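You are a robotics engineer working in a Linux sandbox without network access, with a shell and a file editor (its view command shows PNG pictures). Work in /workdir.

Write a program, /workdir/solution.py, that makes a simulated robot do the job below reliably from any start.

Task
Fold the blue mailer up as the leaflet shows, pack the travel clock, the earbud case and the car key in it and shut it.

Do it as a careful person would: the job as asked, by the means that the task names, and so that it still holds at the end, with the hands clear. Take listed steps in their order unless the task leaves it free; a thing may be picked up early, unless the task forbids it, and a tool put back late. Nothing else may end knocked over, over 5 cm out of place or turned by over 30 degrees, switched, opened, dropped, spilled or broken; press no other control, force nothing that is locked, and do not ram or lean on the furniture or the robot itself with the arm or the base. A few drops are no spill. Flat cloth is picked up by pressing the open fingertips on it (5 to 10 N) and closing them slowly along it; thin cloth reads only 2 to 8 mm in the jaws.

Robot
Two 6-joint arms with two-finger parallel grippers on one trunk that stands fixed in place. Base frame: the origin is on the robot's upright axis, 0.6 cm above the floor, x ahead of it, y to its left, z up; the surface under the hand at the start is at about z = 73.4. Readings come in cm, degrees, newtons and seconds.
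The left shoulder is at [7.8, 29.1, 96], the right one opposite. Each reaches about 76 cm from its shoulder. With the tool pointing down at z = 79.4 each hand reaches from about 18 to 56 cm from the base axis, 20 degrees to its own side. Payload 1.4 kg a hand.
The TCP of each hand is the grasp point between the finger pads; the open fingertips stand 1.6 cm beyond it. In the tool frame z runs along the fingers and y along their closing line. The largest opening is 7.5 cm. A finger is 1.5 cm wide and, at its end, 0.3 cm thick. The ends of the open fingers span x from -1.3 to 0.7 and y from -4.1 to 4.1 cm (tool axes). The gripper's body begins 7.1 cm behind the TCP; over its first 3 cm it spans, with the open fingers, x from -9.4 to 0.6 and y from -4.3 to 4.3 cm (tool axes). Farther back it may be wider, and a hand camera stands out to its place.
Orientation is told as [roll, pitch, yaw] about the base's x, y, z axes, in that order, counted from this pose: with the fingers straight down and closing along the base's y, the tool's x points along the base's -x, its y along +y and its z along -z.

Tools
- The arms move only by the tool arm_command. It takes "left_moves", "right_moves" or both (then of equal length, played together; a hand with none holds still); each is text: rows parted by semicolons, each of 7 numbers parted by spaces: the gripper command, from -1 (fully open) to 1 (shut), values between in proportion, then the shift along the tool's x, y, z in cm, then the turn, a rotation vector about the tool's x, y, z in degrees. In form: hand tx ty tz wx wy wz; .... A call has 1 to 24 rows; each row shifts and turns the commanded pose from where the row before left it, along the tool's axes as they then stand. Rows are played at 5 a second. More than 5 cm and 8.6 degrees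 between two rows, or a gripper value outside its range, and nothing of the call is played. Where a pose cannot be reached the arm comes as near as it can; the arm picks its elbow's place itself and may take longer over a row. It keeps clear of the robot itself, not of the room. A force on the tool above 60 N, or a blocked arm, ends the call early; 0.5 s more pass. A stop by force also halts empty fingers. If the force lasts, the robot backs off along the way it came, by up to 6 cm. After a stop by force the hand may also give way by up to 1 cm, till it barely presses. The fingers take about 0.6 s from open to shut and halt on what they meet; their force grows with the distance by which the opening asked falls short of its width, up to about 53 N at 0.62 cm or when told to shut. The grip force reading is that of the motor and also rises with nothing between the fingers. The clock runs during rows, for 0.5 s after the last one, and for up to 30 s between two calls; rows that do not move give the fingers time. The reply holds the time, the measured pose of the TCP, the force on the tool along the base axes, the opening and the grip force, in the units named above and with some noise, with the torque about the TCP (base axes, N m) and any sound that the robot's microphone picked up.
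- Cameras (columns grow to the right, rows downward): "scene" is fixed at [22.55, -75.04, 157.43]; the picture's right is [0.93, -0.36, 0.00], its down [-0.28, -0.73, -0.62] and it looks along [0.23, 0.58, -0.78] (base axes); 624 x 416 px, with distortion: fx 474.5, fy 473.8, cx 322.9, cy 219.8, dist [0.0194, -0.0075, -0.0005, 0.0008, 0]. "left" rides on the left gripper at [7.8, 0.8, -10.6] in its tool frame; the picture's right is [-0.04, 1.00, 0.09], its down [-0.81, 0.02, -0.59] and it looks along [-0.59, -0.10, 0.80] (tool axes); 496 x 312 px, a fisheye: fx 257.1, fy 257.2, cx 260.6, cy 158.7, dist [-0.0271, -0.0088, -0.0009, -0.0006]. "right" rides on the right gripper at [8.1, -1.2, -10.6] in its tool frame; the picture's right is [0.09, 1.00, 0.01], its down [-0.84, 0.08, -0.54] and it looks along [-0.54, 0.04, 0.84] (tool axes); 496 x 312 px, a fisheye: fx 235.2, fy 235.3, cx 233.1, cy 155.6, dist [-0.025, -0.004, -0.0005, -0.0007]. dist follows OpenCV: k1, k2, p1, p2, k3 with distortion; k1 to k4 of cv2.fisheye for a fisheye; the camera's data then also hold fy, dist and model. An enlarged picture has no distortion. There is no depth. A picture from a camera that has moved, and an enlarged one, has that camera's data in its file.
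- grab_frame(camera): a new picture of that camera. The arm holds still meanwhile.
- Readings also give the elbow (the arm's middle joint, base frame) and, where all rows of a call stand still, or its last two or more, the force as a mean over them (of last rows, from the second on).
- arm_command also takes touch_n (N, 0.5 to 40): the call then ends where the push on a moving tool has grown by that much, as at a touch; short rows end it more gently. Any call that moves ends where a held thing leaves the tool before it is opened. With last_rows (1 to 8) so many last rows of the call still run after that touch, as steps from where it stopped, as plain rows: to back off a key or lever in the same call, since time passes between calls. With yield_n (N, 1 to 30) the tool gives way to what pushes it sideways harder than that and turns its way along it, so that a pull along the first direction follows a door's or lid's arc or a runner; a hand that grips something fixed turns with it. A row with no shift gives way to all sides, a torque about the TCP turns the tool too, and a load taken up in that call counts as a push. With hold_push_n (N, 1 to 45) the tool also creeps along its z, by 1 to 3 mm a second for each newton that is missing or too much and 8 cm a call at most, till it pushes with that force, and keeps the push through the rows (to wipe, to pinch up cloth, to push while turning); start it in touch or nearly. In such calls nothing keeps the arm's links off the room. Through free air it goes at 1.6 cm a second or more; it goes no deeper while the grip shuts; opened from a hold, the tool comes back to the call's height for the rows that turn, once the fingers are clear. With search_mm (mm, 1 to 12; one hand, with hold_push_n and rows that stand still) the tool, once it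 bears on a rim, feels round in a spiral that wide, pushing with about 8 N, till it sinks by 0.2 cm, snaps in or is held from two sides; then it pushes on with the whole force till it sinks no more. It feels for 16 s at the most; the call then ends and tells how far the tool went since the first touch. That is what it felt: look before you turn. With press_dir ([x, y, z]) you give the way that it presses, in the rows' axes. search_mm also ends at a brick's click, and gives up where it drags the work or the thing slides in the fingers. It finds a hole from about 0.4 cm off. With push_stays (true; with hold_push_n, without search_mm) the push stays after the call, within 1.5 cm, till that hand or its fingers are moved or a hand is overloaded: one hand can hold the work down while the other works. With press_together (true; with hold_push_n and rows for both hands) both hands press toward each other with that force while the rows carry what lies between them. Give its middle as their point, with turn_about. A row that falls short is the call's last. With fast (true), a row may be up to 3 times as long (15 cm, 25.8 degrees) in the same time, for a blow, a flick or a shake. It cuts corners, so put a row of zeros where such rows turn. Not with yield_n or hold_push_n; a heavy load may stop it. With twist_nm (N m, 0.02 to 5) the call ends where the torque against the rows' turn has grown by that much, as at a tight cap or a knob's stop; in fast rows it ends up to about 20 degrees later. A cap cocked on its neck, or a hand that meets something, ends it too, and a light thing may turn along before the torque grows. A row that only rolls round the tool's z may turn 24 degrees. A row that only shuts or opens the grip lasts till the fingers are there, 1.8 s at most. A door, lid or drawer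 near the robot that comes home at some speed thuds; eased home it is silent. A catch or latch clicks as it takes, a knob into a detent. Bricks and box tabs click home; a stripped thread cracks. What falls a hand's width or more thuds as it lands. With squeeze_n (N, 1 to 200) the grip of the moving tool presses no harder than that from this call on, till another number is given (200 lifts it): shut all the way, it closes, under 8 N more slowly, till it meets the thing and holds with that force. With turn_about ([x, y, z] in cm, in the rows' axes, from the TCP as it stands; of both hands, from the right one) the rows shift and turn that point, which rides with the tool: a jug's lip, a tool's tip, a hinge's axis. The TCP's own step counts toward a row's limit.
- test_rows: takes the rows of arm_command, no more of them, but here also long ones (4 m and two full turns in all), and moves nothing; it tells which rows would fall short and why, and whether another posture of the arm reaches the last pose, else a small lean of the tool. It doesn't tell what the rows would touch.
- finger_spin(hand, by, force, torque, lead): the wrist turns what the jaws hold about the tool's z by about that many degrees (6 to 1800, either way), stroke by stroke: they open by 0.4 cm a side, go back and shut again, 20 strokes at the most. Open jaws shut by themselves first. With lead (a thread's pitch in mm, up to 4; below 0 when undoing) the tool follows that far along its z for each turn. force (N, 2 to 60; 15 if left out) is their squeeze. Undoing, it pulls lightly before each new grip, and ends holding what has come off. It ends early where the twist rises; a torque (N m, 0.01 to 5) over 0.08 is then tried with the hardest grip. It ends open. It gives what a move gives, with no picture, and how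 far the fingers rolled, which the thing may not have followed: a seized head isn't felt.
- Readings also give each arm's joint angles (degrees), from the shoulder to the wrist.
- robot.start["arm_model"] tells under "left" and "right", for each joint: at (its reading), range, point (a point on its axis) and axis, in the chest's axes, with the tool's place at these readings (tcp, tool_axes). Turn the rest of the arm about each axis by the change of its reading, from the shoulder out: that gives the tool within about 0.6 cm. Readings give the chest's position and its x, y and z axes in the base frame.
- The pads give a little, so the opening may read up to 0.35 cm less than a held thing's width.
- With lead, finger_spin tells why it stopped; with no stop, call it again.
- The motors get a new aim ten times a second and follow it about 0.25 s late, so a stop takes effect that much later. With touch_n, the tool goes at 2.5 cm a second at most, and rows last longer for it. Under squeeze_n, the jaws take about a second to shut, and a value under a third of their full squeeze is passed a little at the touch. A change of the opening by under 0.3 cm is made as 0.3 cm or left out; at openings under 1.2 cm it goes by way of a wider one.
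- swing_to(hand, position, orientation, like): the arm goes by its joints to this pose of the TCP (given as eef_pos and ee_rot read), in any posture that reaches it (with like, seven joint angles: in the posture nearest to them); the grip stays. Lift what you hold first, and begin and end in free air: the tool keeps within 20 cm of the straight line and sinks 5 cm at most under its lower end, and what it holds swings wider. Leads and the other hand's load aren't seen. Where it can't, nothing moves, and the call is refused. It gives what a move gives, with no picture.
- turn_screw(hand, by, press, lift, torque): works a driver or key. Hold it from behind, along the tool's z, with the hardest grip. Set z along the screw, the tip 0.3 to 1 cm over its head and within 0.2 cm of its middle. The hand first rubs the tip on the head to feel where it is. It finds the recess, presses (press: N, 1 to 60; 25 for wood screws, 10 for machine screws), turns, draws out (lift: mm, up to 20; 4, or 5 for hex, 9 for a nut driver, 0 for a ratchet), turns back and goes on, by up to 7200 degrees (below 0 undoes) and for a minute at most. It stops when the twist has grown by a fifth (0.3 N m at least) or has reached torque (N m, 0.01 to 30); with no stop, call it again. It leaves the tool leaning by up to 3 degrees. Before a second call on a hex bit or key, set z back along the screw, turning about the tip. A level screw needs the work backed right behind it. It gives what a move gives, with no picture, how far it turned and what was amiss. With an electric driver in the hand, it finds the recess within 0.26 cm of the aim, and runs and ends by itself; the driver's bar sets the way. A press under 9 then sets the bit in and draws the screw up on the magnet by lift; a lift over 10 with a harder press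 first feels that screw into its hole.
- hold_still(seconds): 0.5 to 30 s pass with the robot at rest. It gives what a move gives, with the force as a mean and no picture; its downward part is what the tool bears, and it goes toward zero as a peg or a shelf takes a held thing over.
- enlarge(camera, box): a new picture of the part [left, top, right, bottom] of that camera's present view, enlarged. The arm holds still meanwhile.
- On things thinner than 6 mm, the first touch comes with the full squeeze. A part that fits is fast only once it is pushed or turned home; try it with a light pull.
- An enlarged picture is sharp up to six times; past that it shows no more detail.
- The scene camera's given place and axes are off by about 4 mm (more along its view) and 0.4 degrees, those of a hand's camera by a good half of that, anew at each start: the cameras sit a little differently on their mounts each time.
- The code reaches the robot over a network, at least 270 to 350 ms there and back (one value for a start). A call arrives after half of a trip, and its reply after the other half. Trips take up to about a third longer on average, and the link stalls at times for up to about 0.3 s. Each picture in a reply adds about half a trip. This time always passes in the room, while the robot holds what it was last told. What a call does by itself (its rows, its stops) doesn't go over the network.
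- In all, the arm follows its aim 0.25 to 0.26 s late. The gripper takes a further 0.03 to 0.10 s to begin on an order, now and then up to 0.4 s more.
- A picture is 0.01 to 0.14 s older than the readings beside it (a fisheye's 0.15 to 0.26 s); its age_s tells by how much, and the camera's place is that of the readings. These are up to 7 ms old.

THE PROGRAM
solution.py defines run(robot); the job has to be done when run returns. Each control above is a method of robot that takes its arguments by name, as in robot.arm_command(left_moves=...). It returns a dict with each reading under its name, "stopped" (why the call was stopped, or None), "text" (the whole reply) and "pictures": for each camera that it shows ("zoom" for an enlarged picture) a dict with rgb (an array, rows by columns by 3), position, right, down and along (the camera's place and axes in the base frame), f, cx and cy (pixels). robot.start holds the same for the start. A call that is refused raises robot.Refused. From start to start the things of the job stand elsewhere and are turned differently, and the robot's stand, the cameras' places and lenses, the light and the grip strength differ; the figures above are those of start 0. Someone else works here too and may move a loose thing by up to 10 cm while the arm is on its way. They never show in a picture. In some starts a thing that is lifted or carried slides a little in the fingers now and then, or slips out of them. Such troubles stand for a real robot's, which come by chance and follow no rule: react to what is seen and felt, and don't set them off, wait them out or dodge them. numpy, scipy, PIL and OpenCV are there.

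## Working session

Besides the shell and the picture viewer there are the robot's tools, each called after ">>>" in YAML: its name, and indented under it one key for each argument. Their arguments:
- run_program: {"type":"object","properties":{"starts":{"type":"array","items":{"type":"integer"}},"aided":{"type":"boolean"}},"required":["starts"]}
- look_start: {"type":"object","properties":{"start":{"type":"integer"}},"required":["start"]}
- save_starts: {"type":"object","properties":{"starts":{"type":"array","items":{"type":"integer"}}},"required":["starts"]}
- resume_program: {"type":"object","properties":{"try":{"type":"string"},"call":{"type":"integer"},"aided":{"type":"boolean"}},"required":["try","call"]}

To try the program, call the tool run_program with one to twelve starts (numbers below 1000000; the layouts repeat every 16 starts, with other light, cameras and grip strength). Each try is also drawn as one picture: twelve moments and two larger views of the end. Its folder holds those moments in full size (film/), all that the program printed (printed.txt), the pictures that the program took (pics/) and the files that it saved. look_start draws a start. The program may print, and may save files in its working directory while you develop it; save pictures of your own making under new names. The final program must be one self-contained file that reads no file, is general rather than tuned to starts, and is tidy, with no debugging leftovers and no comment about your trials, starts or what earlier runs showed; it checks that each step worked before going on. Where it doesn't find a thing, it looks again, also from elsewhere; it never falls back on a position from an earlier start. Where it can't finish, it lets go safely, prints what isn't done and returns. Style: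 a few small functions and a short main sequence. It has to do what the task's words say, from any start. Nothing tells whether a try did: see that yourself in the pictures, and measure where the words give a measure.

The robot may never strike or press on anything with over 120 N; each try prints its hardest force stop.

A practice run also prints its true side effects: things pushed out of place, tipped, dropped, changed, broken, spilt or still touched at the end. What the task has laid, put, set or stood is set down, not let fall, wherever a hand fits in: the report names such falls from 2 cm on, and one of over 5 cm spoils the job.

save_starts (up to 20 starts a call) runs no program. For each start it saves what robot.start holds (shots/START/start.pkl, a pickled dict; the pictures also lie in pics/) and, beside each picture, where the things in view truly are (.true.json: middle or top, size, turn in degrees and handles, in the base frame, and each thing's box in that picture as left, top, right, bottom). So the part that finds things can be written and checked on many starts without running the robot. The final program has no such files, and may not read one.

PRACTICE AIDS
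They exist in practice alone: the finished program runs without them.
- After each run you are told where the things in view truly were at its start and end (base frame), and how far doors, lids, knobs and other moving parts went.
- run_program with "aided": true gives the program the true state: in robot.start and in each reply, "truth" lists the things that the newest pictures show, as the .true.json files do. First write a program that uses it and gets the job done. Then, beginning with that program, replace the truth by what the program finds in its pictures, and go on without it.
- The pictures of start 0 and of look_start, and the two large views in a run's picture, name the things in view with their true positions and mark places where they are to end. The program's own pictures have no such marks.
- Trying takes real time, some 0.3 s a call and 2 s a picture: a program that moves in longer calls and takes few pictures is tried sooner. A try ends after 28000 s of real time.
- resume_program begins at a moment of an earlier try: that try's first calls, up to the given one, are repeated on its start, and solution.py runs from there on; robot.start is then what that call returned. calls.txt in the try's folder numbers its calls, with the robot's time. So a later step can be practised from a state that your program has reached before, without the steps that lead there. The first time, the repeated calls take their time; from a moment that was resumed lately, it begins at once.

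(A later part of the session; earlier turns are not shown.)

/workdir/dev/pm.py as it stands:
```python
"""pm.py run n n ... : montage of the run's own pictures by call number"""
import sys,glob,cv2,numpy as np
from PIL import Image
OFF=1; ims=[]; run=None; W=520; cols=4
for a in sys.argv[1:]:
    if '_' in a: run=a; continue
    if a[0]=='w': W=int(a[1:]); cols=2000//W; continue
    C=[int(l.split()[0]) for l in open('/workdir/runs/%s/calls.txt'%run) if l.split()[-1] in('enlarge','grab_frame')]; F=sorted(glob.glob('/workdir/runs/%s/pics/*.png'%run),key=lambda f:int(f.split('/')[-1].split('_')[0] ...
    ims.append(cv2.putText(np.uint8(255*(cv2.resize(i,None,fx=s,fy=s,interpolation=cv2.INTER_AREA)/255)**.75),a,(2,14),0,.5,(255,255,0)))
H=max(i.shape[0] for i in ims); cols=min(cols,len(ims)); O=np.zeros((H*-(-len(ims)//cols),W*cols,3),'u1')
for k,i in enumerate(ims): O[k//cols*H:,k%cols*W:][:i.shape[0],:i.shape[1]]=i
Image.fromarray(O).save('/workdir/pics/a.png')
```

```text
To move the earbud case out of the way: the earbud case has moved
The mailer is folded, packed and shut.

start 206: the program ran to its end; ended at 1527 s after 768 calls; force stops 0; side effects: none; picture: runs/127_start206/film.png
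truly, at the start (base frame, cm): blue mailer middle [45.1, -18.6, 73.7], turned 5.0 degrees; travel clock middle [40.4, 19.6, 74.4], turned 134.0 degrees; blue mailer inside top [45.0, -18.2, 73.8], turned 5.0 degrees; earbud case middle [31.4, 6.6, 74.5], turned 115.0 degrees; car key middle [58.4, -41.1, 74.4], turned -160.0 degrees; blue mailer left lid wing middle [32.6, -1.5, 73.7], turned to 0.0 degrees (shut 90.0, open 0.0); blue mailer left outer wall middle [32.1, -19.6, 73.7], turned to -0.0 degrees (shut 90.0, open 0.0); blue mailer tuck flap middle [42.9, 7.8, 73.7], turned to -0.0 degrees (shut 90.0, open 0.0); blue mailer left front ear middle [33.7, -28.4, 73.7], turned to -0.0 degrees (shut 90.0, open 0.0); blue mailer left wall top middle [28.6, -19.9, 73.7], turned to -0.0 degrees (shut 90.0, open 0.0); blue mailer left back ear middle [32.2, -10.7, 73.7], turned to 0.0 degrees (shut 90.0, open 0.0); blue mailer left inner wall middle [25.2, -20.2, 73.7], turned to -0.0 degrees (shut 90.0, open 0.0); blue mailer lid middle [43.6, -0.7, 73.7], turned to -0.0 degrees (shut 90.0, open 0.0); blue mailer front wall middle [45.8, -27.6, 73.7], turned to 0.0 degrees (shut 90.0, open 0.0); blue mailer back wall middle [44.3, -9.5, 73.7], turned to -0.0 degrees (shut 90.0, open 0.0); blue mailer right lid wing middle [54.6, 0.3, 73.7], turned to 0.0 degrees (shut 90.0, open 0.0)
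truly, at the end (base frame, cm): blue mailer middle [39.8, 0.2, 73.7], turned -89.0 degrees; blue mailer left wall top middle [39.7, 9.7, 80.0], turned to 82.4 degrees (shut 90.0, open 0.0); blue mailer right wall top middle [39.9, -9.4, 80.1], turned to 81.5 degrees (shut 90.0, open 0.0); blue mailer left outer wall middle [39.7, 10.0, 76.9], turned to 89.6 degrees (shut 90.0, open 0.0); blue mailer left inner wall middle [39.7, 9.3, 77.0], turned to 96.9 degrees (shut 90.0, open 0.0); blue mailer right outer wall middle [39.9, -9.7, 76.9], turned to 89.6 degrees (shut 90.0, open 0.0); blue mailer right lid wing middle [40.0, -8.4, 77.4], turned to 92.2 degrees (shut 90.0, open 0.0); blue mailer right inner wall middle [39.9, -9.0, 77.0], turned to 97.8 degrees (shut 90.0, open 0.0); blue mailer lid middle [39.8, 0.2, 79.8], turned to 91.1 degrees (shut 90.0, open 0.0); blue mailer front wall middle [33.9, 0.1, 76.8], turned to 89.2 degrees (shut 90.0, open 0.0); blue mailer tuck flap middle [34.2, 0.1, 76.7], turned to 88.5 degrees (shut 90.0, open 0.0); blue mailer back wall middle [45.6, 0.2, 76.9], turned to 91.2 degrees (shut 90.0, open 0.0)
truly, parts that move: blue mailer left lid wing turns from 90 (shut) to 0 (open) degrees: 0 at the start, 0 to 172 on the way, 92.3 at the end; blue mailer left outer wall turns from 90 (shut) to 0 (open) degrees: -0 at the start, -0 to 90.4 on the way, 89.6 at the end; blue mailer tuck flap turns from 90 (shut) to 0 (open) degrees: -0 at the start, -38.3 to 119.1 on the way, 88.5 at the end; blue mailer left front ear turns from 90 (shut) to 0 (open) degrees: -0 at the start, -0 to 165.3 on the way, 89.5 at the end; blue mailer left wall top turns from 90 (shut) to 0 (open) degrees: -0 at the start, -1.8 to 96.4 on the way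, 82.4 at the end; blue mailer left back ear turns from 90 (shut) to 0 (open) degrees: 0 at the start, -78.9 to 162.3 on the way, 89.5 at the end; blue mailer left inner wall turns from 90 (shut) to 0 (open) degrees: -0 at the start, -0 to 104.6 on the way, 96.9 at the end; blue mailer lid turns from 90 (shut) to 0 (open) degrees: -0 at the start, -32.6 to 91.1 on the way, 91.1 at the end
The mailer is folded, packed and shut.

start 208: the program ran to its end; ended at 1344 s after 719 calls; force stops 0; side effects: none; picture: runs/127_start208/film.png
truly, at the start (base frame, cm): blue mailer middle [46.4, -9.7, 73.6], turned -19.0 degrees; travel clock middle [44.8, -46.6, 74.3], turned -26.0 degrees; blue mailer inside top [46.5, -9.3, 73.7], turned -19.0 degrees; earbud case middle [61.3, 28.1, 74.4], turned 6.0 degrees; car key middle [39.0, 36.4, 74.3], turned -29.0 degrees; blue mailer left back ear middle [37.9, 2.7, 73.6], turned to 0.0 degrees (shut 90.0, open 0.0); blue mailer left lid wing middle [41.9, 10.9, 73.6], turned to 0.0 degrees (shut 90.0, open 0.0); blue mailer left inner wall middle [27.6, -3.2, 73.6], turned to 0.0 degrees (shut 90.0, open 0.0); blue mailer left wall top middle [30.8, -4.3, 73.6], turned to -0.0 degrees (shut 90.0, open 0.0); blue mailer left outer wall middle [34.1, -5.4, 73.6], turned to -0.0 degrees (shut 90.0, open 0.0); blue mailer lid middle [52.3, 7.3, 73.6], turned to -0.0 degrees (shut 90.0, open 0.0); blue mailer back wall middle [49.4, -1.1, 73.6], turned to -0.0 degrees (shut 90.0, open 0.0); blue mailer tuck flap middle [55.0, 15.3, 73.6], turned to -0.0 degrees (shut 90.0, open 0.0); blue mailer left front ear middle [32.0, -14.1, 73.6], turned to -0.0 degrees (shut 90.0, open 0.0); blue mailer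 front wall middle [43.4, -18.2, 73.6], turned to 0.0 degrees (shut 90.0, open 0.0); blue mailer right lid wing middle [62.7, 3.7, 73.6], turned to 0.0 degrees (shut 90.0, open 0.0)
truly, at the end (base frame, cm): blue mailer left wall top middle [39.6, 10.4, 79.9], turned to 82.0 degrees (shut 90.0, open 0.0); blue mailer right wall top middle [39.4, -8.6, 79.9], turned to 82.1 degrees (shut 90.0, open 0.0); blue mailer left outer wall middle [39.6, 10.8, 76.8], turned to 89.6 degrees (shut 90.0, open 0.0); blue mailer left lid wing middle [39.7, 9.5, 77.3], turned to 92.1 degrees (shut 90.0, open 0.0); blue mailer left inner wall middle [39.6, 10.0, 76.9], turned to 97.3 degrees (shut 90.0, open 0.0); blue mailer right outer wall middle [39.4, -8.9, 76.8], turned to 89.6 degrees (shut 90.0, open 0.0); blue mailer right lid wing middle [39.5, -7.7, 77.3], turned to 92.0 degrees (shut 90.0, open 0.0); blue mailer right inner wall middle [39.4, -8.2, 76.9], turned to 97.2 degrees (shut 90.0, open 0.0); blue mailer lid middle [39.6, 0.9, 79.6], turned to 91.1 degrees (shut 90.0, open 0.0); blue mailer front wall middle [33.6, 1.0, 76.7], turned to 89.2 degrees (shut 90.0, open 0.0); blue mailer tuck flap middle [33.9, 1.0, 76.6], turned to 88.5 degrees (shut 90.0, open 0.0); blue mailer back wall middle [45.4, 0.8, 76.7], turned to 91.2 degrees (shut 90.0, open 0.0)
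truly, parts that move: blue mailer left back ear turns from 90 (shut) to 0 (open) degrees: 0 at the start, -78.9 to 161.2 on the way, 89.5 at the end; blue mailer left lid wing turns from 90 (shut) to 0 (open) degrees: 0 at the start, 0 to 172 on the way, 92.1 at the end; blue mailer left inner wall turns from 90 (shut) to 0 (open) degrees: 0 at the start, 0 to 99.7 on the way, 97.3 at the end; blue mailer left wall top turns from 90 (shut) to 0 (open) degrees: -0 at the start, -1.3 to 94.9 on the way, 82 at the end; blue mailer left outer wall turns from 90 (shut) to 0 (open) degrees: -0 at the start, -0 to 90.2 on the way, 89.6 at the end; blue mailer lid turns from 90 (shut) to 0 (open) degrees: -0 at the start, -36.9 to 91.1 on the way, 91.1 at the end; blue mailer back wall turns from 90 (shut) to 0 (open) degrees: -0 at the start, -0.1 to 161.8 on the way, 91.2 at the end; blue mailer tuck flap turns from 90 (shut) to 0 (open) degrees: -0 at the start, -36.4 to 115.9 on the way, 88.5 at the end
To pack the earbud case: the earbud case lay too far out to take
The mailer is folded, packed and shut.

start 209: the program ran to its end; ended at 1384 s after 754 calls; force stops 0; side effects: none; picture: runs/127_start209/film.png
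truly, at the start (base frame, cm): blue mailer middle [38.7, 1.2, 74.9], turned 134.0 degrees; travel clock middle [47.5, 41.3, 75.7], turned -116.0 degrees; blue mailer inside top [38.5, 0.9, 75.0], turned 134.0 degrees; earbud case middle [32.5, 33.0, 75.9], turned -58.0 degrees; car key middle [49.3, -26.0, 75.6], turned 49.0 degrees; blue mailer back wall middle [32.2, -5.1, 74.9], turned to -0.0 degrees (shut 90.0, open 0.0); blue mailer right front ear middle [36.7, 16.1, 74.9], turned to -0.0 degrees (shut 90.0, open 0.0); blue mailer lid middle [25.8, -11.3, 74.9], turned to -0.0 degrees (shut 90.0, open 0.0); blue mailer left back ear middle [40.8, -13.8, 74.9], turned to 0.0 degrees (shut 90.0, open 0.0); blue mailer right inner wall middle [24.9, 15.5, 74.9], turned to 0.0 degrees (shut 90.0, open 0.0); blue mailer right wall top middle [27.3, 13.0, 74.9], turned to 0.0 degrees (shut 90.0, open 0.0); blue mailer left lid wing middle [33.5, -19.3, 74.9], turned to 0.0 degrees (shut 90.0, open 0.0); blue mailer right outer wall middle [29.7, 10.5, 74.9], turned to -0.0 degrees (shut 90.0, open 0.0); blue mailer right back ear middle [23.9, 3.7, 74.9], turned to 0.0 degrees (shut 90.0, open 0.0); blue mailer right lid wing middle [18.1, -3.4, 74.9], turned to 0.0 degrees (shut 90.0, open 0.0); blue mailer tuck flap middle [19.7, -17.2, 74.9], turned to -0.0 degrees (shut 90.0, open 0.0)
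truly, at the end (base frame, cm): blue mailer middle [40.2, -0.4, 74.9], turned -90.0 degrees; blue mailer left wall top middle [40.2, 9.1, 81.2], turned to 83.9 degrees (shut 90.0, open 0.0); blue mailer right wall top middle [40.1, -10.0, 81.2], turned to 81.3 degrees (shut 90.0, open 0.0); blue mailer left outer wall middle [40.2, 9.4, 78.1], turned to 89.6 degrees (shut 90.0, open 0.0); blue mailer right outer wall middle [40.1, -10.3, 78.1], turned to 89.6 degrees (shut 90.0, open 0.0); blue mailer right lid wing middle [40.2, -9.0, 78.6], turned to 92.3 degrees (shut 90.0, open 0.0); blue mailer left inner wall middle [40.2, 8.7, 78.2], turned to 95.4 degrees (shut 90.0, open 0.0); blue mailer right inner wall middle [40.1, -9.6, 78.2], turned to 97.9 degrees (shut 90.0, open 0.0); blue mailer lid middle [40.2, -0.4, 81.0], turned to 91.1 degrees (shut 90.0, open 0.0); blue mailer front wall middle [34.2, -0.4, 78.0], turned to 89.2 degrees (shut 90.0, open 0.0); blue mailer tuck flap middle [34.5, -0.4, 77.9], turned to 88.5 degrees (shut 90.0, open 0.0); blue mailer back wall middle [46.0, -0.5, 78.1], turned to 91.2 degrees (shut 90.0, open 0.0)
truly, parts that move: blue mailer back wall turns from 90 (shut) to 0 (open) degrees: -0 at the start, -0.1 to 161.5 on the way, 91.2 at the end; blue mailer right front ear turns from 90 (shut) to 0 (open) degrees: -0 at the start, -0 to 164.3 on the way, 89.5 at the end; blue mailer lid turns from 90 (shut) to 0 (open) degrees: -0 at the start, -33.9 to 91.1 on the way, 91.1 at the end; blue mailer left back ear turns from 90 (shut) to 0 (open) degrees: 0 at the start, -78.9 to 169.4 on the way, 89.5 at the end; blue mailer right inner wall turns from 90 (shut) to 0 (open) degrees: 0 at the start, -0.1 to 108.5 on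 the way, 97.9 at the end; blue mailer right wall top turns from 90 (shut) to 0 (open) degrees: 0 at the start, -1.4 to 94.4 on the way, 81.3 at the end; blue mailer left lid wing turns from 90 (shut) to 0 (open) degrees: 0 at the start, -2 to 172 on the way, 92.2 at the end; blue mailer right outer wall turns from 90 (shut) to 0 (open) degrees: -0 at the start, -0 to 90.4 on the way, 89.6 at the end
To pack the travel clock: the travel clock has moved
The mailer is folded, packed and shut.

start 211: the program ran to its end; ended at 1591 s after 836 calls; force stops 0; side effects: none; picture: runs/127_start211/film.png
truly, at the start (base frame, cm): blue mailer middle [35.9, 3.2, 74.3], turned -28.0 degrees; travel clock middle [57.9, 32.2, 75.0], turned 135.0 degrees; blue mailer inside top [36.1, 3.6, 74.5], turned -28.0 degrees; earbud case middle [42.0, -22.6, 75.2], turned 22.0 degrees; car key middle [37.5, 34.1, 75.0], turned -110.0 degrees; blue mailer front wall middle [31.7, -4.7, 74.3], turned to 0.0 degrees (shut 90.0, open 0.0); blue mailer left front ear middle [21.0, 1.1, 74.3], turned to -0.0 degrees (shut 90.0, open 0.0); blue mailer right front ear middle [42.4, -10.4, 74.3], turned to -0.0 degrees (shut 90.0, open 0.0); blue mailer left outer wall middle [24.5, 9.4, 74.3], turned to -0.0 degrees (shut 90.0, open 0.0); blue mailer left wall top middle [21.4, 11.0, 74.3], turned to -0.0 degrees (shut 90.0, open 0.0); blue mailer right outer wall middle [47.4, -3.0, 74.3], turned to -0.0 degrees (shut 90.0, open 0.0); blue mailer left inner wall middle [18.4, 12.7, 74.3], turned to -0.0 degrees (shut 90.0, open 0.0); blue mailer back wall middle [40.2, 11.2, 74.3], turned to -0.0 degrees (shut 90.0, open 0.0); blue mailer right wall top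 middle [50.5, -4.6, 74.3], turned to 0.0 degrees (shut 90.0, open 0.0); blue mailer left back ear middle [29.5, 16.8, 74.3], turned to 0.0 degrees (shut 90.0, open 0.0); blue mailer right inner wall middle [53.5, -6.2, 74.3], turned to 0.0 degrees (shut 90.0, open 0.0)
truly, at the end (base frame, cm): blue mailer left wall top middle [40.5, 9.4, 80.7], turned to 81.9 degrees (shut 90.0, open 0.0); blue mailer right wall top middle [40.5, -9.6, 80.7], turned to 81.4 degrees (shut 90.0, open 0.0); blue mailer left front ear middle [37.1, 9.4, 77.4], turned to 89.5 degrees (shut 90.0, open 0.0); blue mailer left outer wall middle [40.5, 9.8, 77.5], turned to 89.6 degrees (shut 90.0, open 0.0); blue mailer right front ear middle [37.2, -9.6, 77.4], turned to 89.5 degrees (shut 90.0, open 0.0); blue mailer left lid wing middle [40.5, 8.5, 78.1], turned to 92.8 degrees (shut 90.0, open 0.0); blue mailer left inner wall middle [40.5, 9.1, 77.6], turned to 97.4 degrees (shut 90.0, open 0.0); blue mailer right outer wall middle [40.5, -9.9, 77.5], turned to 89.6 degrees (shut 90.0, open 0.0); blue mailer right lid wing middle [40.5, -8.7, 78.1], turned to 92.5 degrees (shut 90.0, open 0.0); blue mailer right inner wall middle [40.5, -9.2, 77.6], turned to 97.8 degrees (shut 90.0, open 0.0); blue mailer lid middle [40.5, -0.1, 80.4], turned to 91.2 degrees (shut 90.0, open 0.0); blue mailer front wall middle [34.5, -0.1, 77.5], turned to 89.2 degrees (shut 90.0, open 0.0); blue mailer tuck flap middle [34.8, -0.1, 77.4], turned to 88.4 degrees (shut 90.0, open 0.0); blue mailer back wall middle [46.3, -0.1, 77.5], turned to 91.1 degrees (shut 90.0, open 0.0)
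truly, parts that move: blue mailer front wall turns from 90 (shut) to 0 (open) degrees: 0 at the start, 0 to 91.2 on the way, 89.2 at the end; blue mailer left front ear turns from 90 (shut) to 0 (open) degrees: -0 at the start, -0 to 164.8 on the way, 89.5 at the end; blue mailer right front ear turns from 90 (shut) to 0 (open) degrees: -0 at the start, -0 to 166 on the way, 89.5 at the end; blue mailer left outer wall turns from 90 (shut) to 0 (open) degrees: -0 at the start, -0 to 90.4 on the way, 89.6 at the end; blue mailer left wall top turns from 90 (shut) to 0 (open) degrees: -0 at the start, -0.3 to 99.1 on the way, 81.9 at the end; blue mailer right outer wall turns from 90 (shut) to 0 (open) degrees: -0 at the start, -0 to 90.4 on the way, 89.6 at the end; blue mailer left inner wall turns from 90 (shut) to 0 (open) degrees: -0 at the start, -0 to 98.9 on the way, 97.4 at the end; blue mailer back wall turns from 90 (shut) to 0 (open) degrees: -0 at the start, -0 to 161.9 on the way, 91.1 at the end
To move the earbud case out of the way: the earbud case is not in the jaws
To move the earbud case out of the way: the earbud case has moved
The mailer is folded, packed and shut.

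start 214: the program ran to its end; ended at 1491 s after 803 calls; force stops 0; side effects: none; picture: runs/127_start214/film.png
truly, at the start (base frame, cm): blue mailer middle [27.8, -13.5, 74.3], turned -83.0 degrees; travel clock middle [50.8, -32.3, 75.2], turned 165.0 degrees; blue mailer inside top [28.2, -13.4, 74.5], turned -83.0 degrees; earbud case middle [56.5, 26.9, 75.3], turned -12.0 degrees; car key middle [28.6, 15.7, 75.0], turned 151.0 degrees; blue mailer back wall middle [36.8, -12.3, 74.3], turned to -0.0 degrees (shut 90.0, open 0.0); blue mailer right back ear middle [38.2, -24.4, 74.3], turned to 0.0 degrees (shut 90.0, open 0.0); blue mailer left inner wall middle [25.3, 6.3, 74.3], turned to 0.0 degrees (shut 90.0, open 0.0); blue mailer right outer wall middle [29.4, -26.4, 74.3], turned to -0.0 degrees (shut 90.0, open 0.0); blue mailer left wall top middle [25.7, 2.9, 74.3], turned to 0.0 degrees (shut 90.0, open 0.0); blue mailer lid middle [45.6, -11.2, 74.3], turned to -0.0 degrees (shut 90.0, open 0.0); blue mailer right lid wing middle [47.0, -22.2, 74.3], turned to 0.0 degrees (shut 90.0, open 0.0); blue mailer left outer wall middle [26.2, -0.6, 74.3], turned to -0.0 degrees (shut 90.0, open 0.0); blue mailer right wall top middle [29.9, -29.8, 74.3], turned to 0.0 degrees (shut 90.0, open 0.0); blue mailer left back ear middle [35.1, -0.3, 74.3], turned to 0.0 degrees (shut 90.0, open 0.0); blue mailer right inner wall middle [30.3, -33.2, 74.3], turned to 0.0 degrees (shut 90.0, open 0.0)
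truly, at the end (base frame, cm): blue mailer middle [41.5, 1.2, 74.3], turned -90.0 degrees; blue mailer left wall top middle [41.5, 10.7, 80.7], turned to 82.1 degrees (shut 90.0, open 0.0); blue mailer right wall top middle [41.5, -8.3, 80.7], turned to 81.6 degrees (shut 90.0, open 0.0); blue mailer left outer wall middle [41.5, 11.0, 77.5], turned to 89.6 degrees (shut 90.0, open 0.0); blue mailer left lid wing middle [41.6, 9.8, 78.1], turned to 92.4 degrees (shut 90.0, open 0.0); blue mailer left inner wall middle [41.5, 10.3, 77.6], turned to 97.1 degrees (shut 90.0, open 0.0); blue mailer right outer wall middle [41.5, -8.7, 77.5], turned to 89.6 degrees (shut 90.0, open 0.0); blue mailer right inner wall middle [41.5, -8.0, 77.6], turned to 97.7 degrees (shut 90.0, open 0.0); blue mailer lid middle [41.6, 1.2, 80.4], turned to 91.3 degrees (shut 90.0, open 0.0); blue mailer front wall middle [35.6, 1.2, 77.5], turned to 89.3 degrees (shut 90.0, open 0.0); blue mailer tuck flap middle [35.9, 1.2, 77.4], turned to 88.3 degrees (shut 90.0, open 0.0); blue mailer back wall middle [47.4, 1.2, 77.5], turned to 91.0 degrees (shut 90.0, open 0.0)
truly, parts that move: blue mailer back wall turns from 90 (shut) to 0 (open) degrees: -0 at the start, -0.1 to 161.5 on the way, 91 at the end; blue mailer right back ear turns from 90 (shut) to 0 (open) degrees: 0 at the start, -78.8 to 170.9 on the way, 89.5 at the end; blue mailer left inner wall turns from 90 (shut) to 0 (open) degrees: 0 at the start, 0 to 102.7 on the way, 97.1 at the end; blue mailer right outer wall turns from 90 (shut) to 0 (open) degrees: -0 at the start, -0 to 90.4 on the way, 89.6 at the end; blue mailer left wall top turns from 90 (shut) to 0 (open) degrees: 0 at the start, -1.6 to 90.6 on the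 way, 82.1 at the end; blue mailer lid turns from 90 (shut) to 0 (open) degrees: -0 at the start, -33.3 to 91.3 on the way, 91.3 at the end; blue mailer right lid wing turns from 90 (shut) to 0 (open) degrees: 0 at the start, 0 to 172 on the way, 92.5 at the end; blue mailer left outer wall turns from 90 (shut) to 0 (open) degrees: -0 at the start, -0 to 90.4 on the way, 89.6 at the end
The mailer is folded, packed and shut.

start 228: the program ran to its end; ended at 1554 s after 847 calls; force stops 0; side effects: none; picture: runs/127_start228/film.png
truly, at the start (base frame, cm): blue mailer middle [35.0, -4.7, 74.8], turned -98.0 degrees; travel clock middle [38.6, -32.9, 75.5], turned 42.0 degrees; blue mailer inside top [35.4, -4.7, 74.9], turned -98.0 degrees; earbud case middle [41.7, 24.9, 75.7], turned -108.0 degrees; car key middle [32.5, 30.9, 75.5], turned 95.0 degrees; blue mailer right outer wall middle [33.2, -17.6, 74.8], turned to -0.0 degrees (shut 90.0, open 0.0); blue mailer right front ear middle [24.5, -15.5, 74.8], turned to -0.0 degrees (shut 90.0, open 0.0); blue mailer front wall middle [26.0, -3.5, 74.8], turned to 0.0 degrees (shut 90.0, open 0.0); blue mailer left front ear middle [27.8, 8.5, 74.8], turned to -0.0 degrees (shut 90.0, open 0.0); blue mailer left inner wall middle [37.7, 15.1, 74.8], turned to 0.0 degrees (shut 90.0, open 0.0); blue mailer right wall top middle [32.8, -21.0, 74.8], turned to 0.0 degrees (shut 90.0, open 0.0); blue mailer left wall top middle [37.2, 11.7, 74.8], turned to 0.0 degrees (shut 90.0, open 0.0); blue mailer right back ear middle [42.2, -17.9, 74.8], turned to 0.0 degrees (shut 90.0, open 0.0); blue mailer left outer wall middle [36.7, 8.2, 74.8], turned to -0.0 degrees (shut 90.0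, open 0.0); blue mailer back wall middle [44.0, -5.9, 74.8], turned to -0.0 degrees (shut 90.0, open 0.0); blue mailer right inner wall middle [32.3, -24.4, 74.8], turned to 0.0 degrees (shut 90.0, open 0.0)
truly, at the end (base frame, cm): blue mailer middle [40.4, -1.4, 74.8], turned -92.0 degrees; blue mailer right wall top middle [40.1, -10.9, 81.1], turned to 81.6 degrees (shut 90.0, open 0.0); blue mailer left wall top middle [40.6, 8.1, 81.1], turned to 80.9 degrees (shut 90.0, open 0.0); blue mailer right outer wall middle [40.1, -11.2, 77.9], turned to 89.6 degrees (shut 90.0, open 0.0); blue mailer right lid wing middle [40.2, -10.0, 78.5], turned to 91.7 degrees (shut 90.0, open 0.0); blue mailer right inner wall middle [40.1, -10.5, 78.1], turned to 97.6 degrees (shut 90.0, open 0.0); blue mailer left front ear middle [37.3, 8.2, 77.8], turned to 89.5 degrees (shut 90.0, open 0.0); blue mailer left outer wall middle [40.7, 8.5, 77.9], turned to 89.6 degrees (shut 90.0, open 0.0); blue mailer left lid wing middle [40.7, 7.2, 78.5], turned to 92.2 degrees (shut 90.0, open 0.0); blue mailer left inner wall middle [40.6, 7.8, 78.1], turned to 98.4 degrees (shut 90.0, open 0.0); blue mailer lid middle [40.4, -1.4, 80.8], turned to 91.1 degrees (shut 90.0, open 0.0); blue mailer front wall middle [34.4, -1.2, 77.9], turned to 89.2 degrees (shut 90.0, open 0.0); blue mailer tuck flap middle [34.7, -1.2, 77.8], turned to 88.5 degrees (shut 90.0, open 0.0); blue mailer back wall middle [46.2, -1.5, 77.9], turned to 91.2 degrees (shut 90.0, open 0.0)
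truly, parts that move: blue mailer right outer wall turns from 90 (shut) to 0 (open) degrees: -0 at the start, -0 to 90.4 on the way, 89.6 at the end; blue mailer right front ear turns from 90 (shut) to 0 (open) degrees: -0 at the start, -0 to 165.3 on the way, 89.5 at the end; blue mailer front wall turns from 90 (shut) to 0 (open) degrees: 0 at the start, 0 to 90.8 on the way, 89.2 at the end; blue mailer left front ear turns from 90 (shut) to 0 (open) degrees: -0 at the start, -0 to 164.2 on the way, 89.5 at the end; blue mailer left inner wall turns from 90 (shut) to 0 (open) degrees: 0 at the start, 0 to 100.1 on the way, 98.4 at the end; blue mailer right wall top turns from 90 (shut) to 0 (open) degrees: 0 at the start, -0.5 to 94.1 on the way, 81.6 at the end; blue mailer left wall top turns from 90 (shut) to 0 (open) degrees: 0 at the start, 0 to 99.6 on the way, 80.9 at the end; blue mailer right back ear turns from 90 (shut) to 0 (open) degrees: 0 at the start, -78.9 to 160.3 on the way, 89.5 at the end
To pack the travel clock: the travel clock has moved
To pack the travel clock: the travel clock has moved
The mailer is folded, packed and shut.

start 229: the program ran to its end; ended at 1472 s after 760 calls; force stops 0; side effects: none; picture: runs/127_start229/film.png
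truly, at the start (base frame, cm): blue mailer middle [40.4, 3.4, 74.9], turned 67.0 degrees; travel clock middle [33.0, 50.4, 75.6], turned -67.0 degrees; blue mailer inside top [40.1, 3.5, 75.0], turned 67.0 degrees; earbud case middle [56.9, -20.5, 75.8], turned -88.0 degrees; car key middle [33.3, 37.8, 75.6], turned 10.0 degrees; blue mailer right lid wing middle [28.1, 20.5, 74.9], turned to 0.0 degrees (shut 90.0, open 0.0); blue mailer right back ear middle [36.9, 18.0, 74.9], turned to 0.0 degrees (shut 90.0, open 0.0); blue mailer lid middle [23.9, 10.3, 74.9], turned to -0.0 degrees (shut 90.0, open 0.0); blue mailer tuck flap middle [16.0, 13.5, 74.9], turned to -0.0 degrees (shut 90.0, open 0.0); blue mailer right inner wall middle [48.1, 21.7, 74.9], turned to 0.0 degrees (shut 90.0, open 0.0); blue mailer right wall top middle [46.8, 18.6, 74.9], turned to 0.0 degrees (shut 90.0, open 0.0); blue mailer back wall middle [32.1, 6.8, 74.9], turned to -0.0 degrees (shut 90.0, open 0.0); blue mailer right outer wall middle [45.4, 15.3, 74.9], turned to -0.0 degrees (shut 90.0, open 0.0); blue mailer left inner wall middle [32.8, -15.0, 74.9], turned to 0.0 degrees (shut 90.0, open 0.0); blue mailer left wall top middle [34.1, -11.9, 74.9], turned to 0.0 degrees (shut 90.0, open 0.0); blue mailer left lid wing middle [19.6, 0.1, 74.9], turned to 0.0 degrees (shut 90.0, open 0.0)
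truly, at the end (base frame, cm): blue mailer right wall top middle [40.6, -9.2, 81.2], turned to 81.0 degrees (shut 90.0, open 0.0); blue mailer left wall top middle [39.9, 9.8, 81.2], turned to 81.7 degrees (shut 90.0, open 0.0); blue mailer right front ear middle [37.3, -9.3, 77.9], turned to 89.5 degrees (shut 90.0, open 0.0); blue mailer right outer wall middle [40.6, -9.5, 78.1], turned to 89.6 degrees (shut 90.0, open 0.0); blue mailer right lid wing middle [40.6, -8.3, 78.6], turned to 92.4 degrees (shut 90.0, open 0.0); blue mailer right inner wall middle [40.6, -8.8, 78.2], turned to 98.2 degrees (shut 90.0, open 0.0); blue mailer left outer wall middle [39.9, 10.2, 78.1], turned to 89.6 degrees (shut 90.0, open 0.0); blue mailer left lid wing middle [40.0, 8.9, 78.6], turned to 92.4 degrees (shut 90.0, open 0.0); blue mailer left inner wall middle [39.9, 9.4, 78.2], turned to 97.5 degrees (shut 90.0, open 0.0); blue mailer lid middle [40.3, 0.3, 81.0], turned to 91.1 degrees (shut 90.0, open 0.0); blue mailer front wall middle [34.3, 0.1, 78.0], turned to 89.2 degrees (shut 90.0, open 0.0); blue mailer tuck flap middle [34.6, 0.1, 77.9], turned to 88.5 degrees (shut 90.0, open 0.0); blue mailer back wall middle [46.1, 0.5, 78.1], turned to 91.2 degrees (shut 90.0, open 0.0)
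truly, parts that move: blue mailer right lid wing turns from 90 (shut) to 0 (open) degrees: 0 at the start, -0.1 to 172 on the way, 92.4 at the end; blue mailer right back ear turns from 90 (shut) to 0 (open) degrees: 0 at the start, -78.7 to 171 on the way, 89.5 at the end; blue mailer lid turns from 90 (shut) to 0 (open) degrees: -0 at the start, -32.9 to 91.1 on the way, 91.1 at the end; blue mailer tuck flap turns from 90 (shut) to 0 (open) degrees: -0 at the start, -48.6 to 115.4 on the way, 88.5 at the end; blue mailer right inner wall turns from 90 (shut) to 0 (open) degrees: 0 at the start, 0 to 109 on the way, 98.2 at the end; blue mailer right wall top turns from 90 (shut) to 0 (open) degrees: 0 at the start, -2.2 to 85.4 on the way, 81 at the end; blue mailer back wall turns from 90 (shut) to 0 (open) degrees: -0 at the start, -0.1 to 161.5 on the way, 91.2 at the end; blue mailer right outer wall turns from 90 (shut) to 0 (open) degrees: -0 at the start, -0.1 to 90.4 on the way, 89.6 at the end
To move the earbud case out of the way: the earbud case is not in the jaws
The mailer is folded, packed and shut.

start 231: the program ran to its end; ended at 1547 s after 805 calls; force stops 0; side effects: none; picture: runs/127_start231/film.png
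truly, at the start (base frame, cm): blue mailer middle [46.9, -29.9, 74.8], turned -45.0 degrees; travel clock middle [53.5, -2.4, 75.6], turned 61.0 degrees; blue mailer inside top [47.2, -29.6, 75.0], turned -45.0 degrees; earbud case middle [51.2, 7.0, 75.8], turned 103.0 degrees; car key middle [37.8, -56.0, 75.5], turned -100.0 degrees; blue mailer left front ear middle [32.1, -27.6, 74.8], turned to -0.0 degrees (shut 90.0, open 0.0); blue mailer front wall middle [40.6, -36.3, 74.8], turned to 0.0 degrees (shut 90.0, open 0.0); blue mailer left outer wall middle [37.7, -20.7, 74.8], turned to -0.0 degrees (shut 90.0, open 0.0); blue mailer left wall top middle [35.2, -18.2, 74.8], turned to -0.0 degrees (shut 90.0, open 0.0); blue mailer left inner wall middle [32.8, -15.8, 74.8], turned to 0.0 degrees (shut 90.0, open 0.0); blue mailer left back ear middle [44.6, -15.0, 74.8], turned to 0.0 degrees (shut 90.0, open 0.0); blue mailer right front ear middle [49.2, -44.7, 74.8], turned to -0.0 degrees (shut 90.0, open 0.0); blue mailer back wall middle [53.3, -23.4, 74.8], turned to -0.0 degrees (shut 90.0, open 0.0); blue mailer right outer wall middle [56.2, -39.0, 74.8], turned to -0.0 degrees (shut 90.0, open 0.0); blue mailer right wall top middle [58.6, -41.5, 74.8], turned to 0.0 degrees (shut 90.0, open 0.0); blue mailer left lid wing middle [51.8, -9.3, 74.8], turned to 0.0 degrees (shut 90.0, open 0.0)
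truly, at the end (base frame, cm): blue mailer left wall top middle [40.9, 9.8, 81.2], turned to 87.2 degrees (shut 90.0, open 0.0); blue mailer right wall top middle [41.0, -9.3, 81.2], turned to 81.8 degrees (shut 90.0, open 0.0); blue mailer left outer wall middle [40.9, 10.1, 78.0], turned to 89.6 degrees (shut 90.0, open 0.0); blue mailer right front ear middle [37.7, -9.3, 77.9], turned to 89.5 degrees (shut 90.0, open 0.0); blue mailer left lid wing middle [40.9, 8.9, 78.6], turned to 91.4 degrees (shut 90.0, open 0.0); blue mailer left inner wall middle [40.9, 9.4, 78.1], turned to 92.2 degrees (shut 90.0, open 0.0); blue mailer right outer wall middle [41.0, -9.6, 78.0], turned to 89.6 degrees (shut 90.0, open 0.0); blue mailer right lid wing middle [41.1, -8.3, 78.6], turned to 92.5 degrees (shut 90.0, open 0.0); blue mailer right inner wall middle [41.0, -8.9, 78.1], turned to 97.5 degrees (shut 90.0, open 0.0); blue mailer lid middle [41.0, 0.3, 80.9], turned to 91.1 degrees (shut 90.0, open 0.0); blue mailer front wall middle [35.0, 0.2, 78.0], turned to 89.2 degrees (shut 90.0, open 0.0); blue mailer tuck flap middle [35.3, 0.2, 77.9], turned to 88.5 degrees (shut 90.0, open 0.0); blue mailer back wall middle [46.8, 0.3, 78.0], turned to 91.2 degrees (shut 90.0, open 0.0)
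truly, parts that move: blue mailer left front ear turns from 90 (shut) to 0 (open) degrees: -0 at the start, -0 to 166.3 on the way, 89.5 at the end; blue mailer front wall turns from 90 (shut) to 0 (open) degrees: 0 at the start, 0 to 91.1 on the way, 89.2 at the end; blue mailer left outer wall turns from 90 (shut) to 0 (open) degrees: -0 at the start, -0.7 to 90.4 on the way, 89.6 at the end; blue mailer left wall top turns from 90 (shut) to 0 (open) degrees: -0 at the start, -1.3 to 96.2 on the way, 87.2 at the end; blue mailer left inner wall turns from 90 (shut) to 0 (open) degrees: 0 at the start, 0 to 110.1 on the way, 92.2 at the end; blue mailer left back ear turns from 90 (shut) to 0 (open) degrees: 0 at the start, -78.7 to 160.8 on the way, 89.5 at the end; blue mailer right front ear turns from 90 (shut) to 0 (open) degrees: -0 at the start, -0 to 164.9 on the way, 89.5 at the end; blue mailer back wall turns from 90 (shut) to 0 (open) degrees: -0 at the start, -0.1 to 161.5 on the way, 91.2 at the end
The mailer is folded, packed and shut.

start 233: the program ran to its end; ended at 1433 s after 759 calls; force stops 0; side effects: none; picture: runs/127_start233/film.png
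truly, at the start (base frame, cm): blue mailer middle [45.7, -8.9, 74.5], turned -32.0 degrees; travel clock middle [33.7, 18.9, 75.3], turned 125.0 degrees; blue mailer inside top [45.9, -8.6, 74.7], turned -32.0 degrees; earbud case middle [45.5, 25.3, 75.5], turned 83.0 degrees; car key middle [28.8, -40.8, 75.2], turned -50.0 degrees; blue mailer front wall middle [40.9, -16.5, 74.5], turned to 0.0 degrees (shut 90.0, open 0.0); blue mailer left front ear middle [30.7, -10.0, 74.5], turned to -0.0 degrees (shut 90.0, open 0.0); blue mailer left outer wall middle [34.7, -2.0, 74.5], turned to -0.0 degrees (shut 90.0, open 0.0); blue mailer right front ear middle [51.2, -22.9, 74.5], turned to -0.0 degrees (shut 90.0, open 0.0); blue mailer left wall top middle [31.8, -0.1, 74.5], turned to 0.0 degrees (shut 90.0, open 0.0); blue mailer left inner wall middle [28.9, 1.7, 74.5], turned to 0.0 degrees (shut 90.0, open 0.0); blue mailer right outer wall middle [56.7, -15.8, 74.5], turned to -0.0 degrees (shut 90.0, open 0.0); blue mailer back wall middle [50.6, -1.2, 74.5], turned to -0.0 degrees (shut 90.0, open 0.0); blue mailer left back ear middle [40.2, 5.1, 74.5], turned to 0.0 degrees (shut 90.0, open 0.0); blue mailer right wall top middle [59.7, -17.7, 74.5], turned to 0.0 degrees (shut 90.0, open 0.0); blue mailer right back ear middle [60.7, -7.8, 74.5], turned to 0.0 degrees (shut 90.0, open 0.0)
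truly, at the end (base frame, cm): blue mailer middle [41.1, 0.8, 74.5], turned -89.0 degrees; blue mailer left wall top middle [41.0, 10.4, 80.9], turned to 82.1 degrees (shut 90.0, open 0.0); blue mailer right wall top middle [41.2, -8.7, 80.9], turned to 81.0 degrees (shut 90.0, open 0.0); blue mailer left outer wall middle [41.0, 10.7, 77.7], turned to 89.6 degrees (shut 90.0, open 0.0); blue mailer left lid wing middle [41.1, 9.4, 78.3], turned to 92.4 degrees (shut 90.0, open 0.0); blue mailer left inner wall middle [41.0, 10.0, 77.8], turned to 97.2 degrees (shut 90.0, open 0.0); blue mailer right outer wall middle [41.2, -9.0, 77.7], turned to 89.6 degrees (shut 90.0, open 0.0); blue mailer right lid wing middle [41.2, -7.7, 78.3], turned to 92.9 degrees (shut 90.0, open 0.0); blue mailer right inner wall middle [41.2, -8.3, 77.8], turned to 98.3 degrees (shut 90.0, open 0.0); blue mailer lid middle [41.1, 0.8, 80.6], turned to 91.2 degrees (shut 90.0, open 0.0); blue mailer front wall middle [35.1, 0.8, 77.7], turned to 89.2 degrees (shut 90.0, open 0.0); blue mailer tuck flap middle [35.4, 0.8, 77.6], turned to 88.4 degrees (shut 90.0, open 0.0); blue mailer back wall middle [46.9, 0.9, 77.7], turned to 91.1 degrees (shut 90.0, open 0.0)
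truly, parts that move: blue mailer front wall turns from 90 (shut) to 0 (open) degrees: 0 at the start, 0 to 91.2 on the way, 89.2 at the end; blue mailer left front ear turns from 90 (shut) to 0 (open) degrees: -0 at the start, -0 to 164.4 on the way, 89.5 at the end; blue mailer left outer wall turns from 90 (shut) to 0 (open) degrees: -0 at the start, -0 to 90.4 on the way, 89.6 at the end; blue mailer right front ear turns from 90 (shut) to 0 (open) degrees: -0 at the start, -0 to 165 on the way, 89.5 at the end; blue mailer left wall top turns from 90 (shut) to 0 (open) degrees: 0 at the start, -1.3 to 98.9 on the way, 82.1 at the end; blue mailer left inner wall turns from 90 (shut) to 0 (open) degrees: 0 at the start, 0 to 98.8 on the way, 97.2 at the end; blue mailer right outer wall turns from 90 (shut) to 0 (open) degrees: -0 at the start, -0 to 90.4 on the way, 89.6 at the end; blue mailer back wall turns from 90 (shut) to 0 (open) degrees: -0 at the start, -0.1 to 161.5 on the way, 91.1 at the end
The mailer is folded, packed and shut.
```

```bash
cd /workdir; cmp solution.py solution_final_v5.py && echo same; wc -l solution.py; python3 dev/before_shut.py 127; cat dev/before_shut.py
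```

```text
same
1865 solution.py
127_start200 [(746, 28)]
127_start202 [(727, 28)]
127_start203 [(749, 28)]
127_start206 [(732, 29)]
127_start208 [(684, 28)]
127_start209 [(719, 28)]
127_start211 [(801, 28)]
127_start214 [(768, 28)]
127_start228 [(811, 29)]
127_start229 [(725, 28)]
127_start231 [(770, 28)]
127_start233 [(724, 28)]
"""the last hand picture before the first closing move of each try of a batch; prints the number of closing moves"""
import sys,glob,subprocess
args=[]
for d in sorted(glob.glob('/workdir/runs/%s_*'%sys.argv[1]),key=lambda d:int(d.split('start')[1])):
    L=[l.split() for l in open(d+'/calls.txt')]; P=[int(l[0]) for l in L if l[-1]!='arm_command']
    gaps=[(a,b-a) for a,b in zip(P,P[1:]) if b-a>22 and a>len(L)-230]
    print(d.split('/')[-1],gaps); args+=[d.split('/')[-1],str(gaps[0][0]-1)]
subprocess.run(['python3','/workdir/dev/pm.py','w400']+args)
```

View /workdir/pics/a.png

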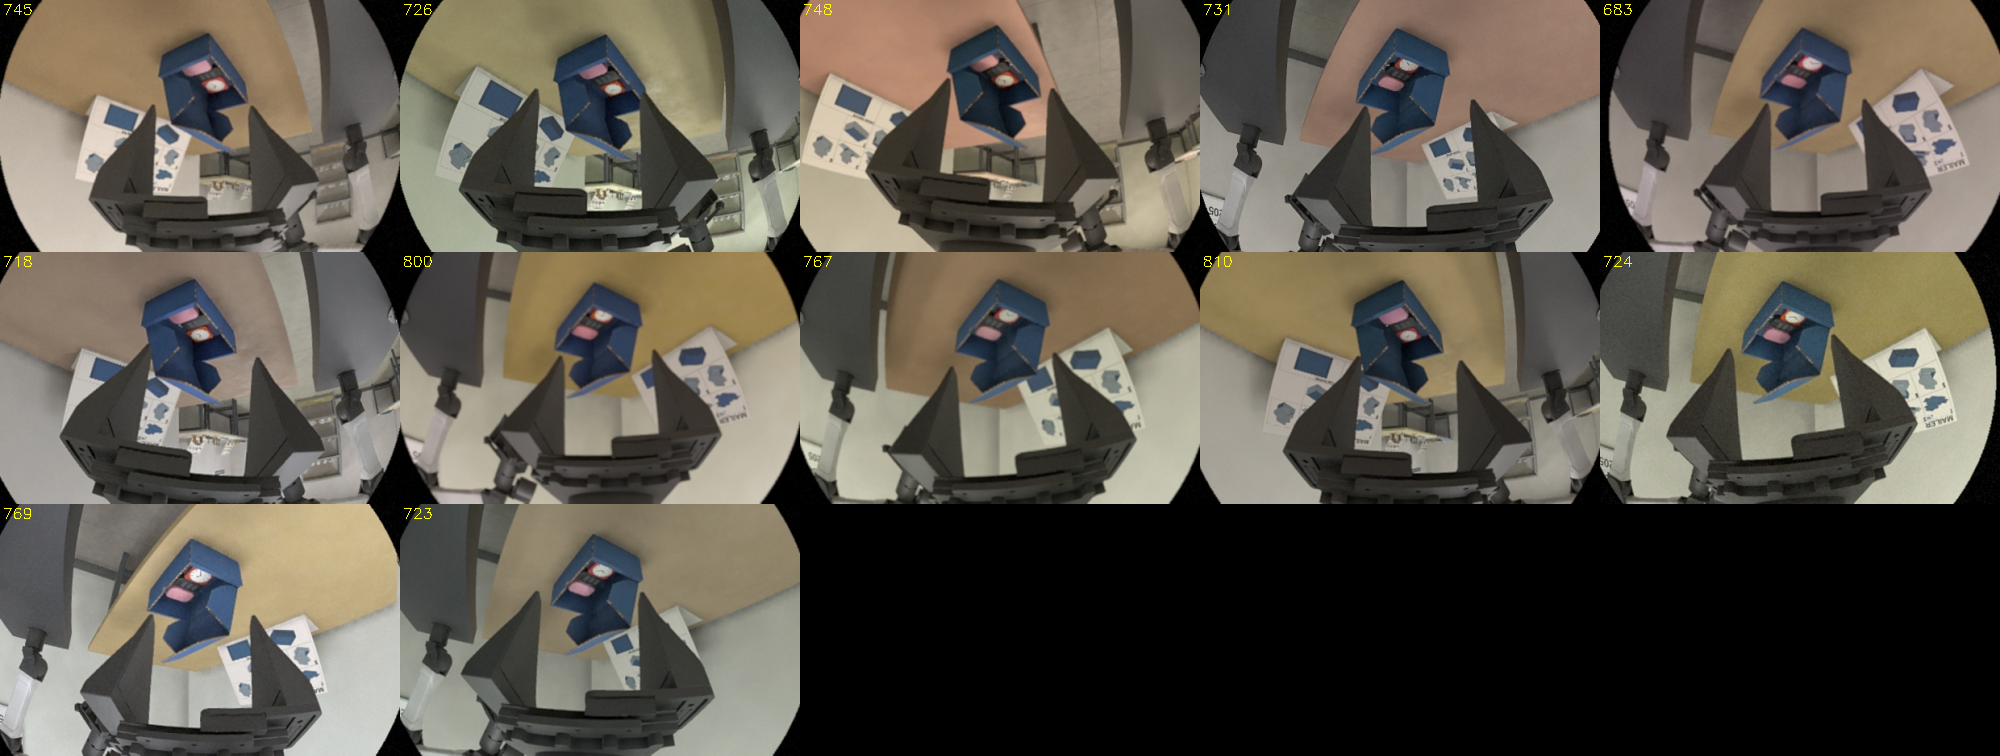

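```bash
cd /workdir; for d in runs/127_*; do echo "== $d"; cat $d/printed.txt | tail -n 12; done; ls runs/127_start200
```

```text
== runs/127_start200
To pack the travel clock: the travel clock is not in the jaws
The mailer is folded, packed and shut.
== runs/127_start202
The mailer is folded, packed and shut.
== runs/127_start203
To move the earbud case out of the way: the earbud case is not in the jaws
To move the earbud case out of the way: the earbud case has moved
The mailer is folded, packed and shut.
== runs/127_start206
The mailer is folded, packed and shut.
== runs/127_start208
To pack the earbud case: the earbud case lay too far out to take
The mailer is folded, packed and shut.
== runs/127_start209
To pack the travel clock: the travel clock has moved
The mailer is folded, packed and shut.
== runs/127_start211
To move the earbud case out of the way: the earbud case is not in the jaws
To move the earbud case out of the way: the earbud case has moved
The mailer is folded, packed and shut.
== runs/127_start214
The mailer is folded, packed and shut.
== runs/127_start228
To pack the travel clock: the travel clock has moved
To pack the travel clock: the travel clock has moved
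The mailer is folded, packed and shut.
== runs/127_start229
To move the earbud case out of the way: the earbud case is not in the jaws
The mailer is folded, packed and shut.
== runs/127_start231
The mailer is folded, packed and shut.
== runs/127_start233
The mailer is folded, packed and shut.
calls.txt
film
film.png
pics
printed.txt
solution.py
```

```bash
cd /workdir; cat dev/pm.py | head -40; ls runs/127_start200/film; python3 - <<'E'
import glob,cv2,numpy as np
calls={200:745,202:726,203:748,206:731,208:683,209:718,211:800,214:767,228:810,229:724,231:769,233:723}
print(sorted(glob.glob('runs/127_start200/pics/*'))[-14:])
E
cmp solution.py runs/127_start200/solution.py && echo same_as_run
```

```text
"""pm.py run n n ... : montage of the run's own pictures by call number"""
import sys,glob,cv2,numpy as np
from PIL import Image
OFF=1; ims=[]; run=None; W=520; cols=4
for a in sys.argv[1:]:
    if '_' in a: run=a; continue
    if a[0]=='w': W=int(a[1:]); cols=2000//W; continue
    C=[int(l.split()[0]) for l in open('/workdir/runs/%s/calls.txt'%run) if l.split()[-1] in('enlarge','grab_frame')]; F=sorted(glob.glob('/workdir/runs/%s/pics/*.png'%run),key=lambda f:int(f.split('/')[-1].split('_')[0])); f=F[C.index(int(a))-len(C)]; i=np.array(Image.open(f).convert('RGB')); s=min(W/i.shape[1],W*.72/i.shape[0])
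    ims.append(cv2.putText(np.uint8(255*(cv2.resize(i,None,fx=s,fy=s,interpolation=cv2.INTER_AREA)/255)**.75),a,(2,14),0,.5,(255,255,0)))
H=max(i.shape[0] for i in ims); cols=min(cols,len(ims)); O=np.zeros((H*-(-len(ims)//cols),W*cols,3),'u1')
for k,i in enumerate(ims): O[k//cols*H:,k%cols*W:][:i.shape[0],:i.shape[1]]=i
Image.fromarray(O).save('/workdir/pics/a.png')
00_0s.png
01_47s.png
02_85s.png
03_145s.png
04_230s.png
05_363s.png
06_505s.png
07_694s.png
08_857s.png
09_1059s.png
10_1239s.png
11_1480s.png
['runs/127_start200/pics/806_right.json', 'runs/127_start200/pics/806_right.png', 'runs/127_start200/pics/807_zoom.json', 'runs/127_start200/pics/807_zoom.png', 'runs/127_start200/pics/836_left.json', 'runs/127_start200/pics/836_left.png', 'runs/127_start200/pics/838_left.json', 'runs/127_start200/pics/838_left.png', 'runs/127_start200/pics/840_right.json', 'runs/127_start200/pics/840_right.png', 'runs/127_start200/pics/842_right.json', 'runs/127_start200/pics/842_right.png', 'runs/127_start200/pics/843_zoom.json', 'runs/127_start200/pics/843_zoom.png']
same_as_run
```

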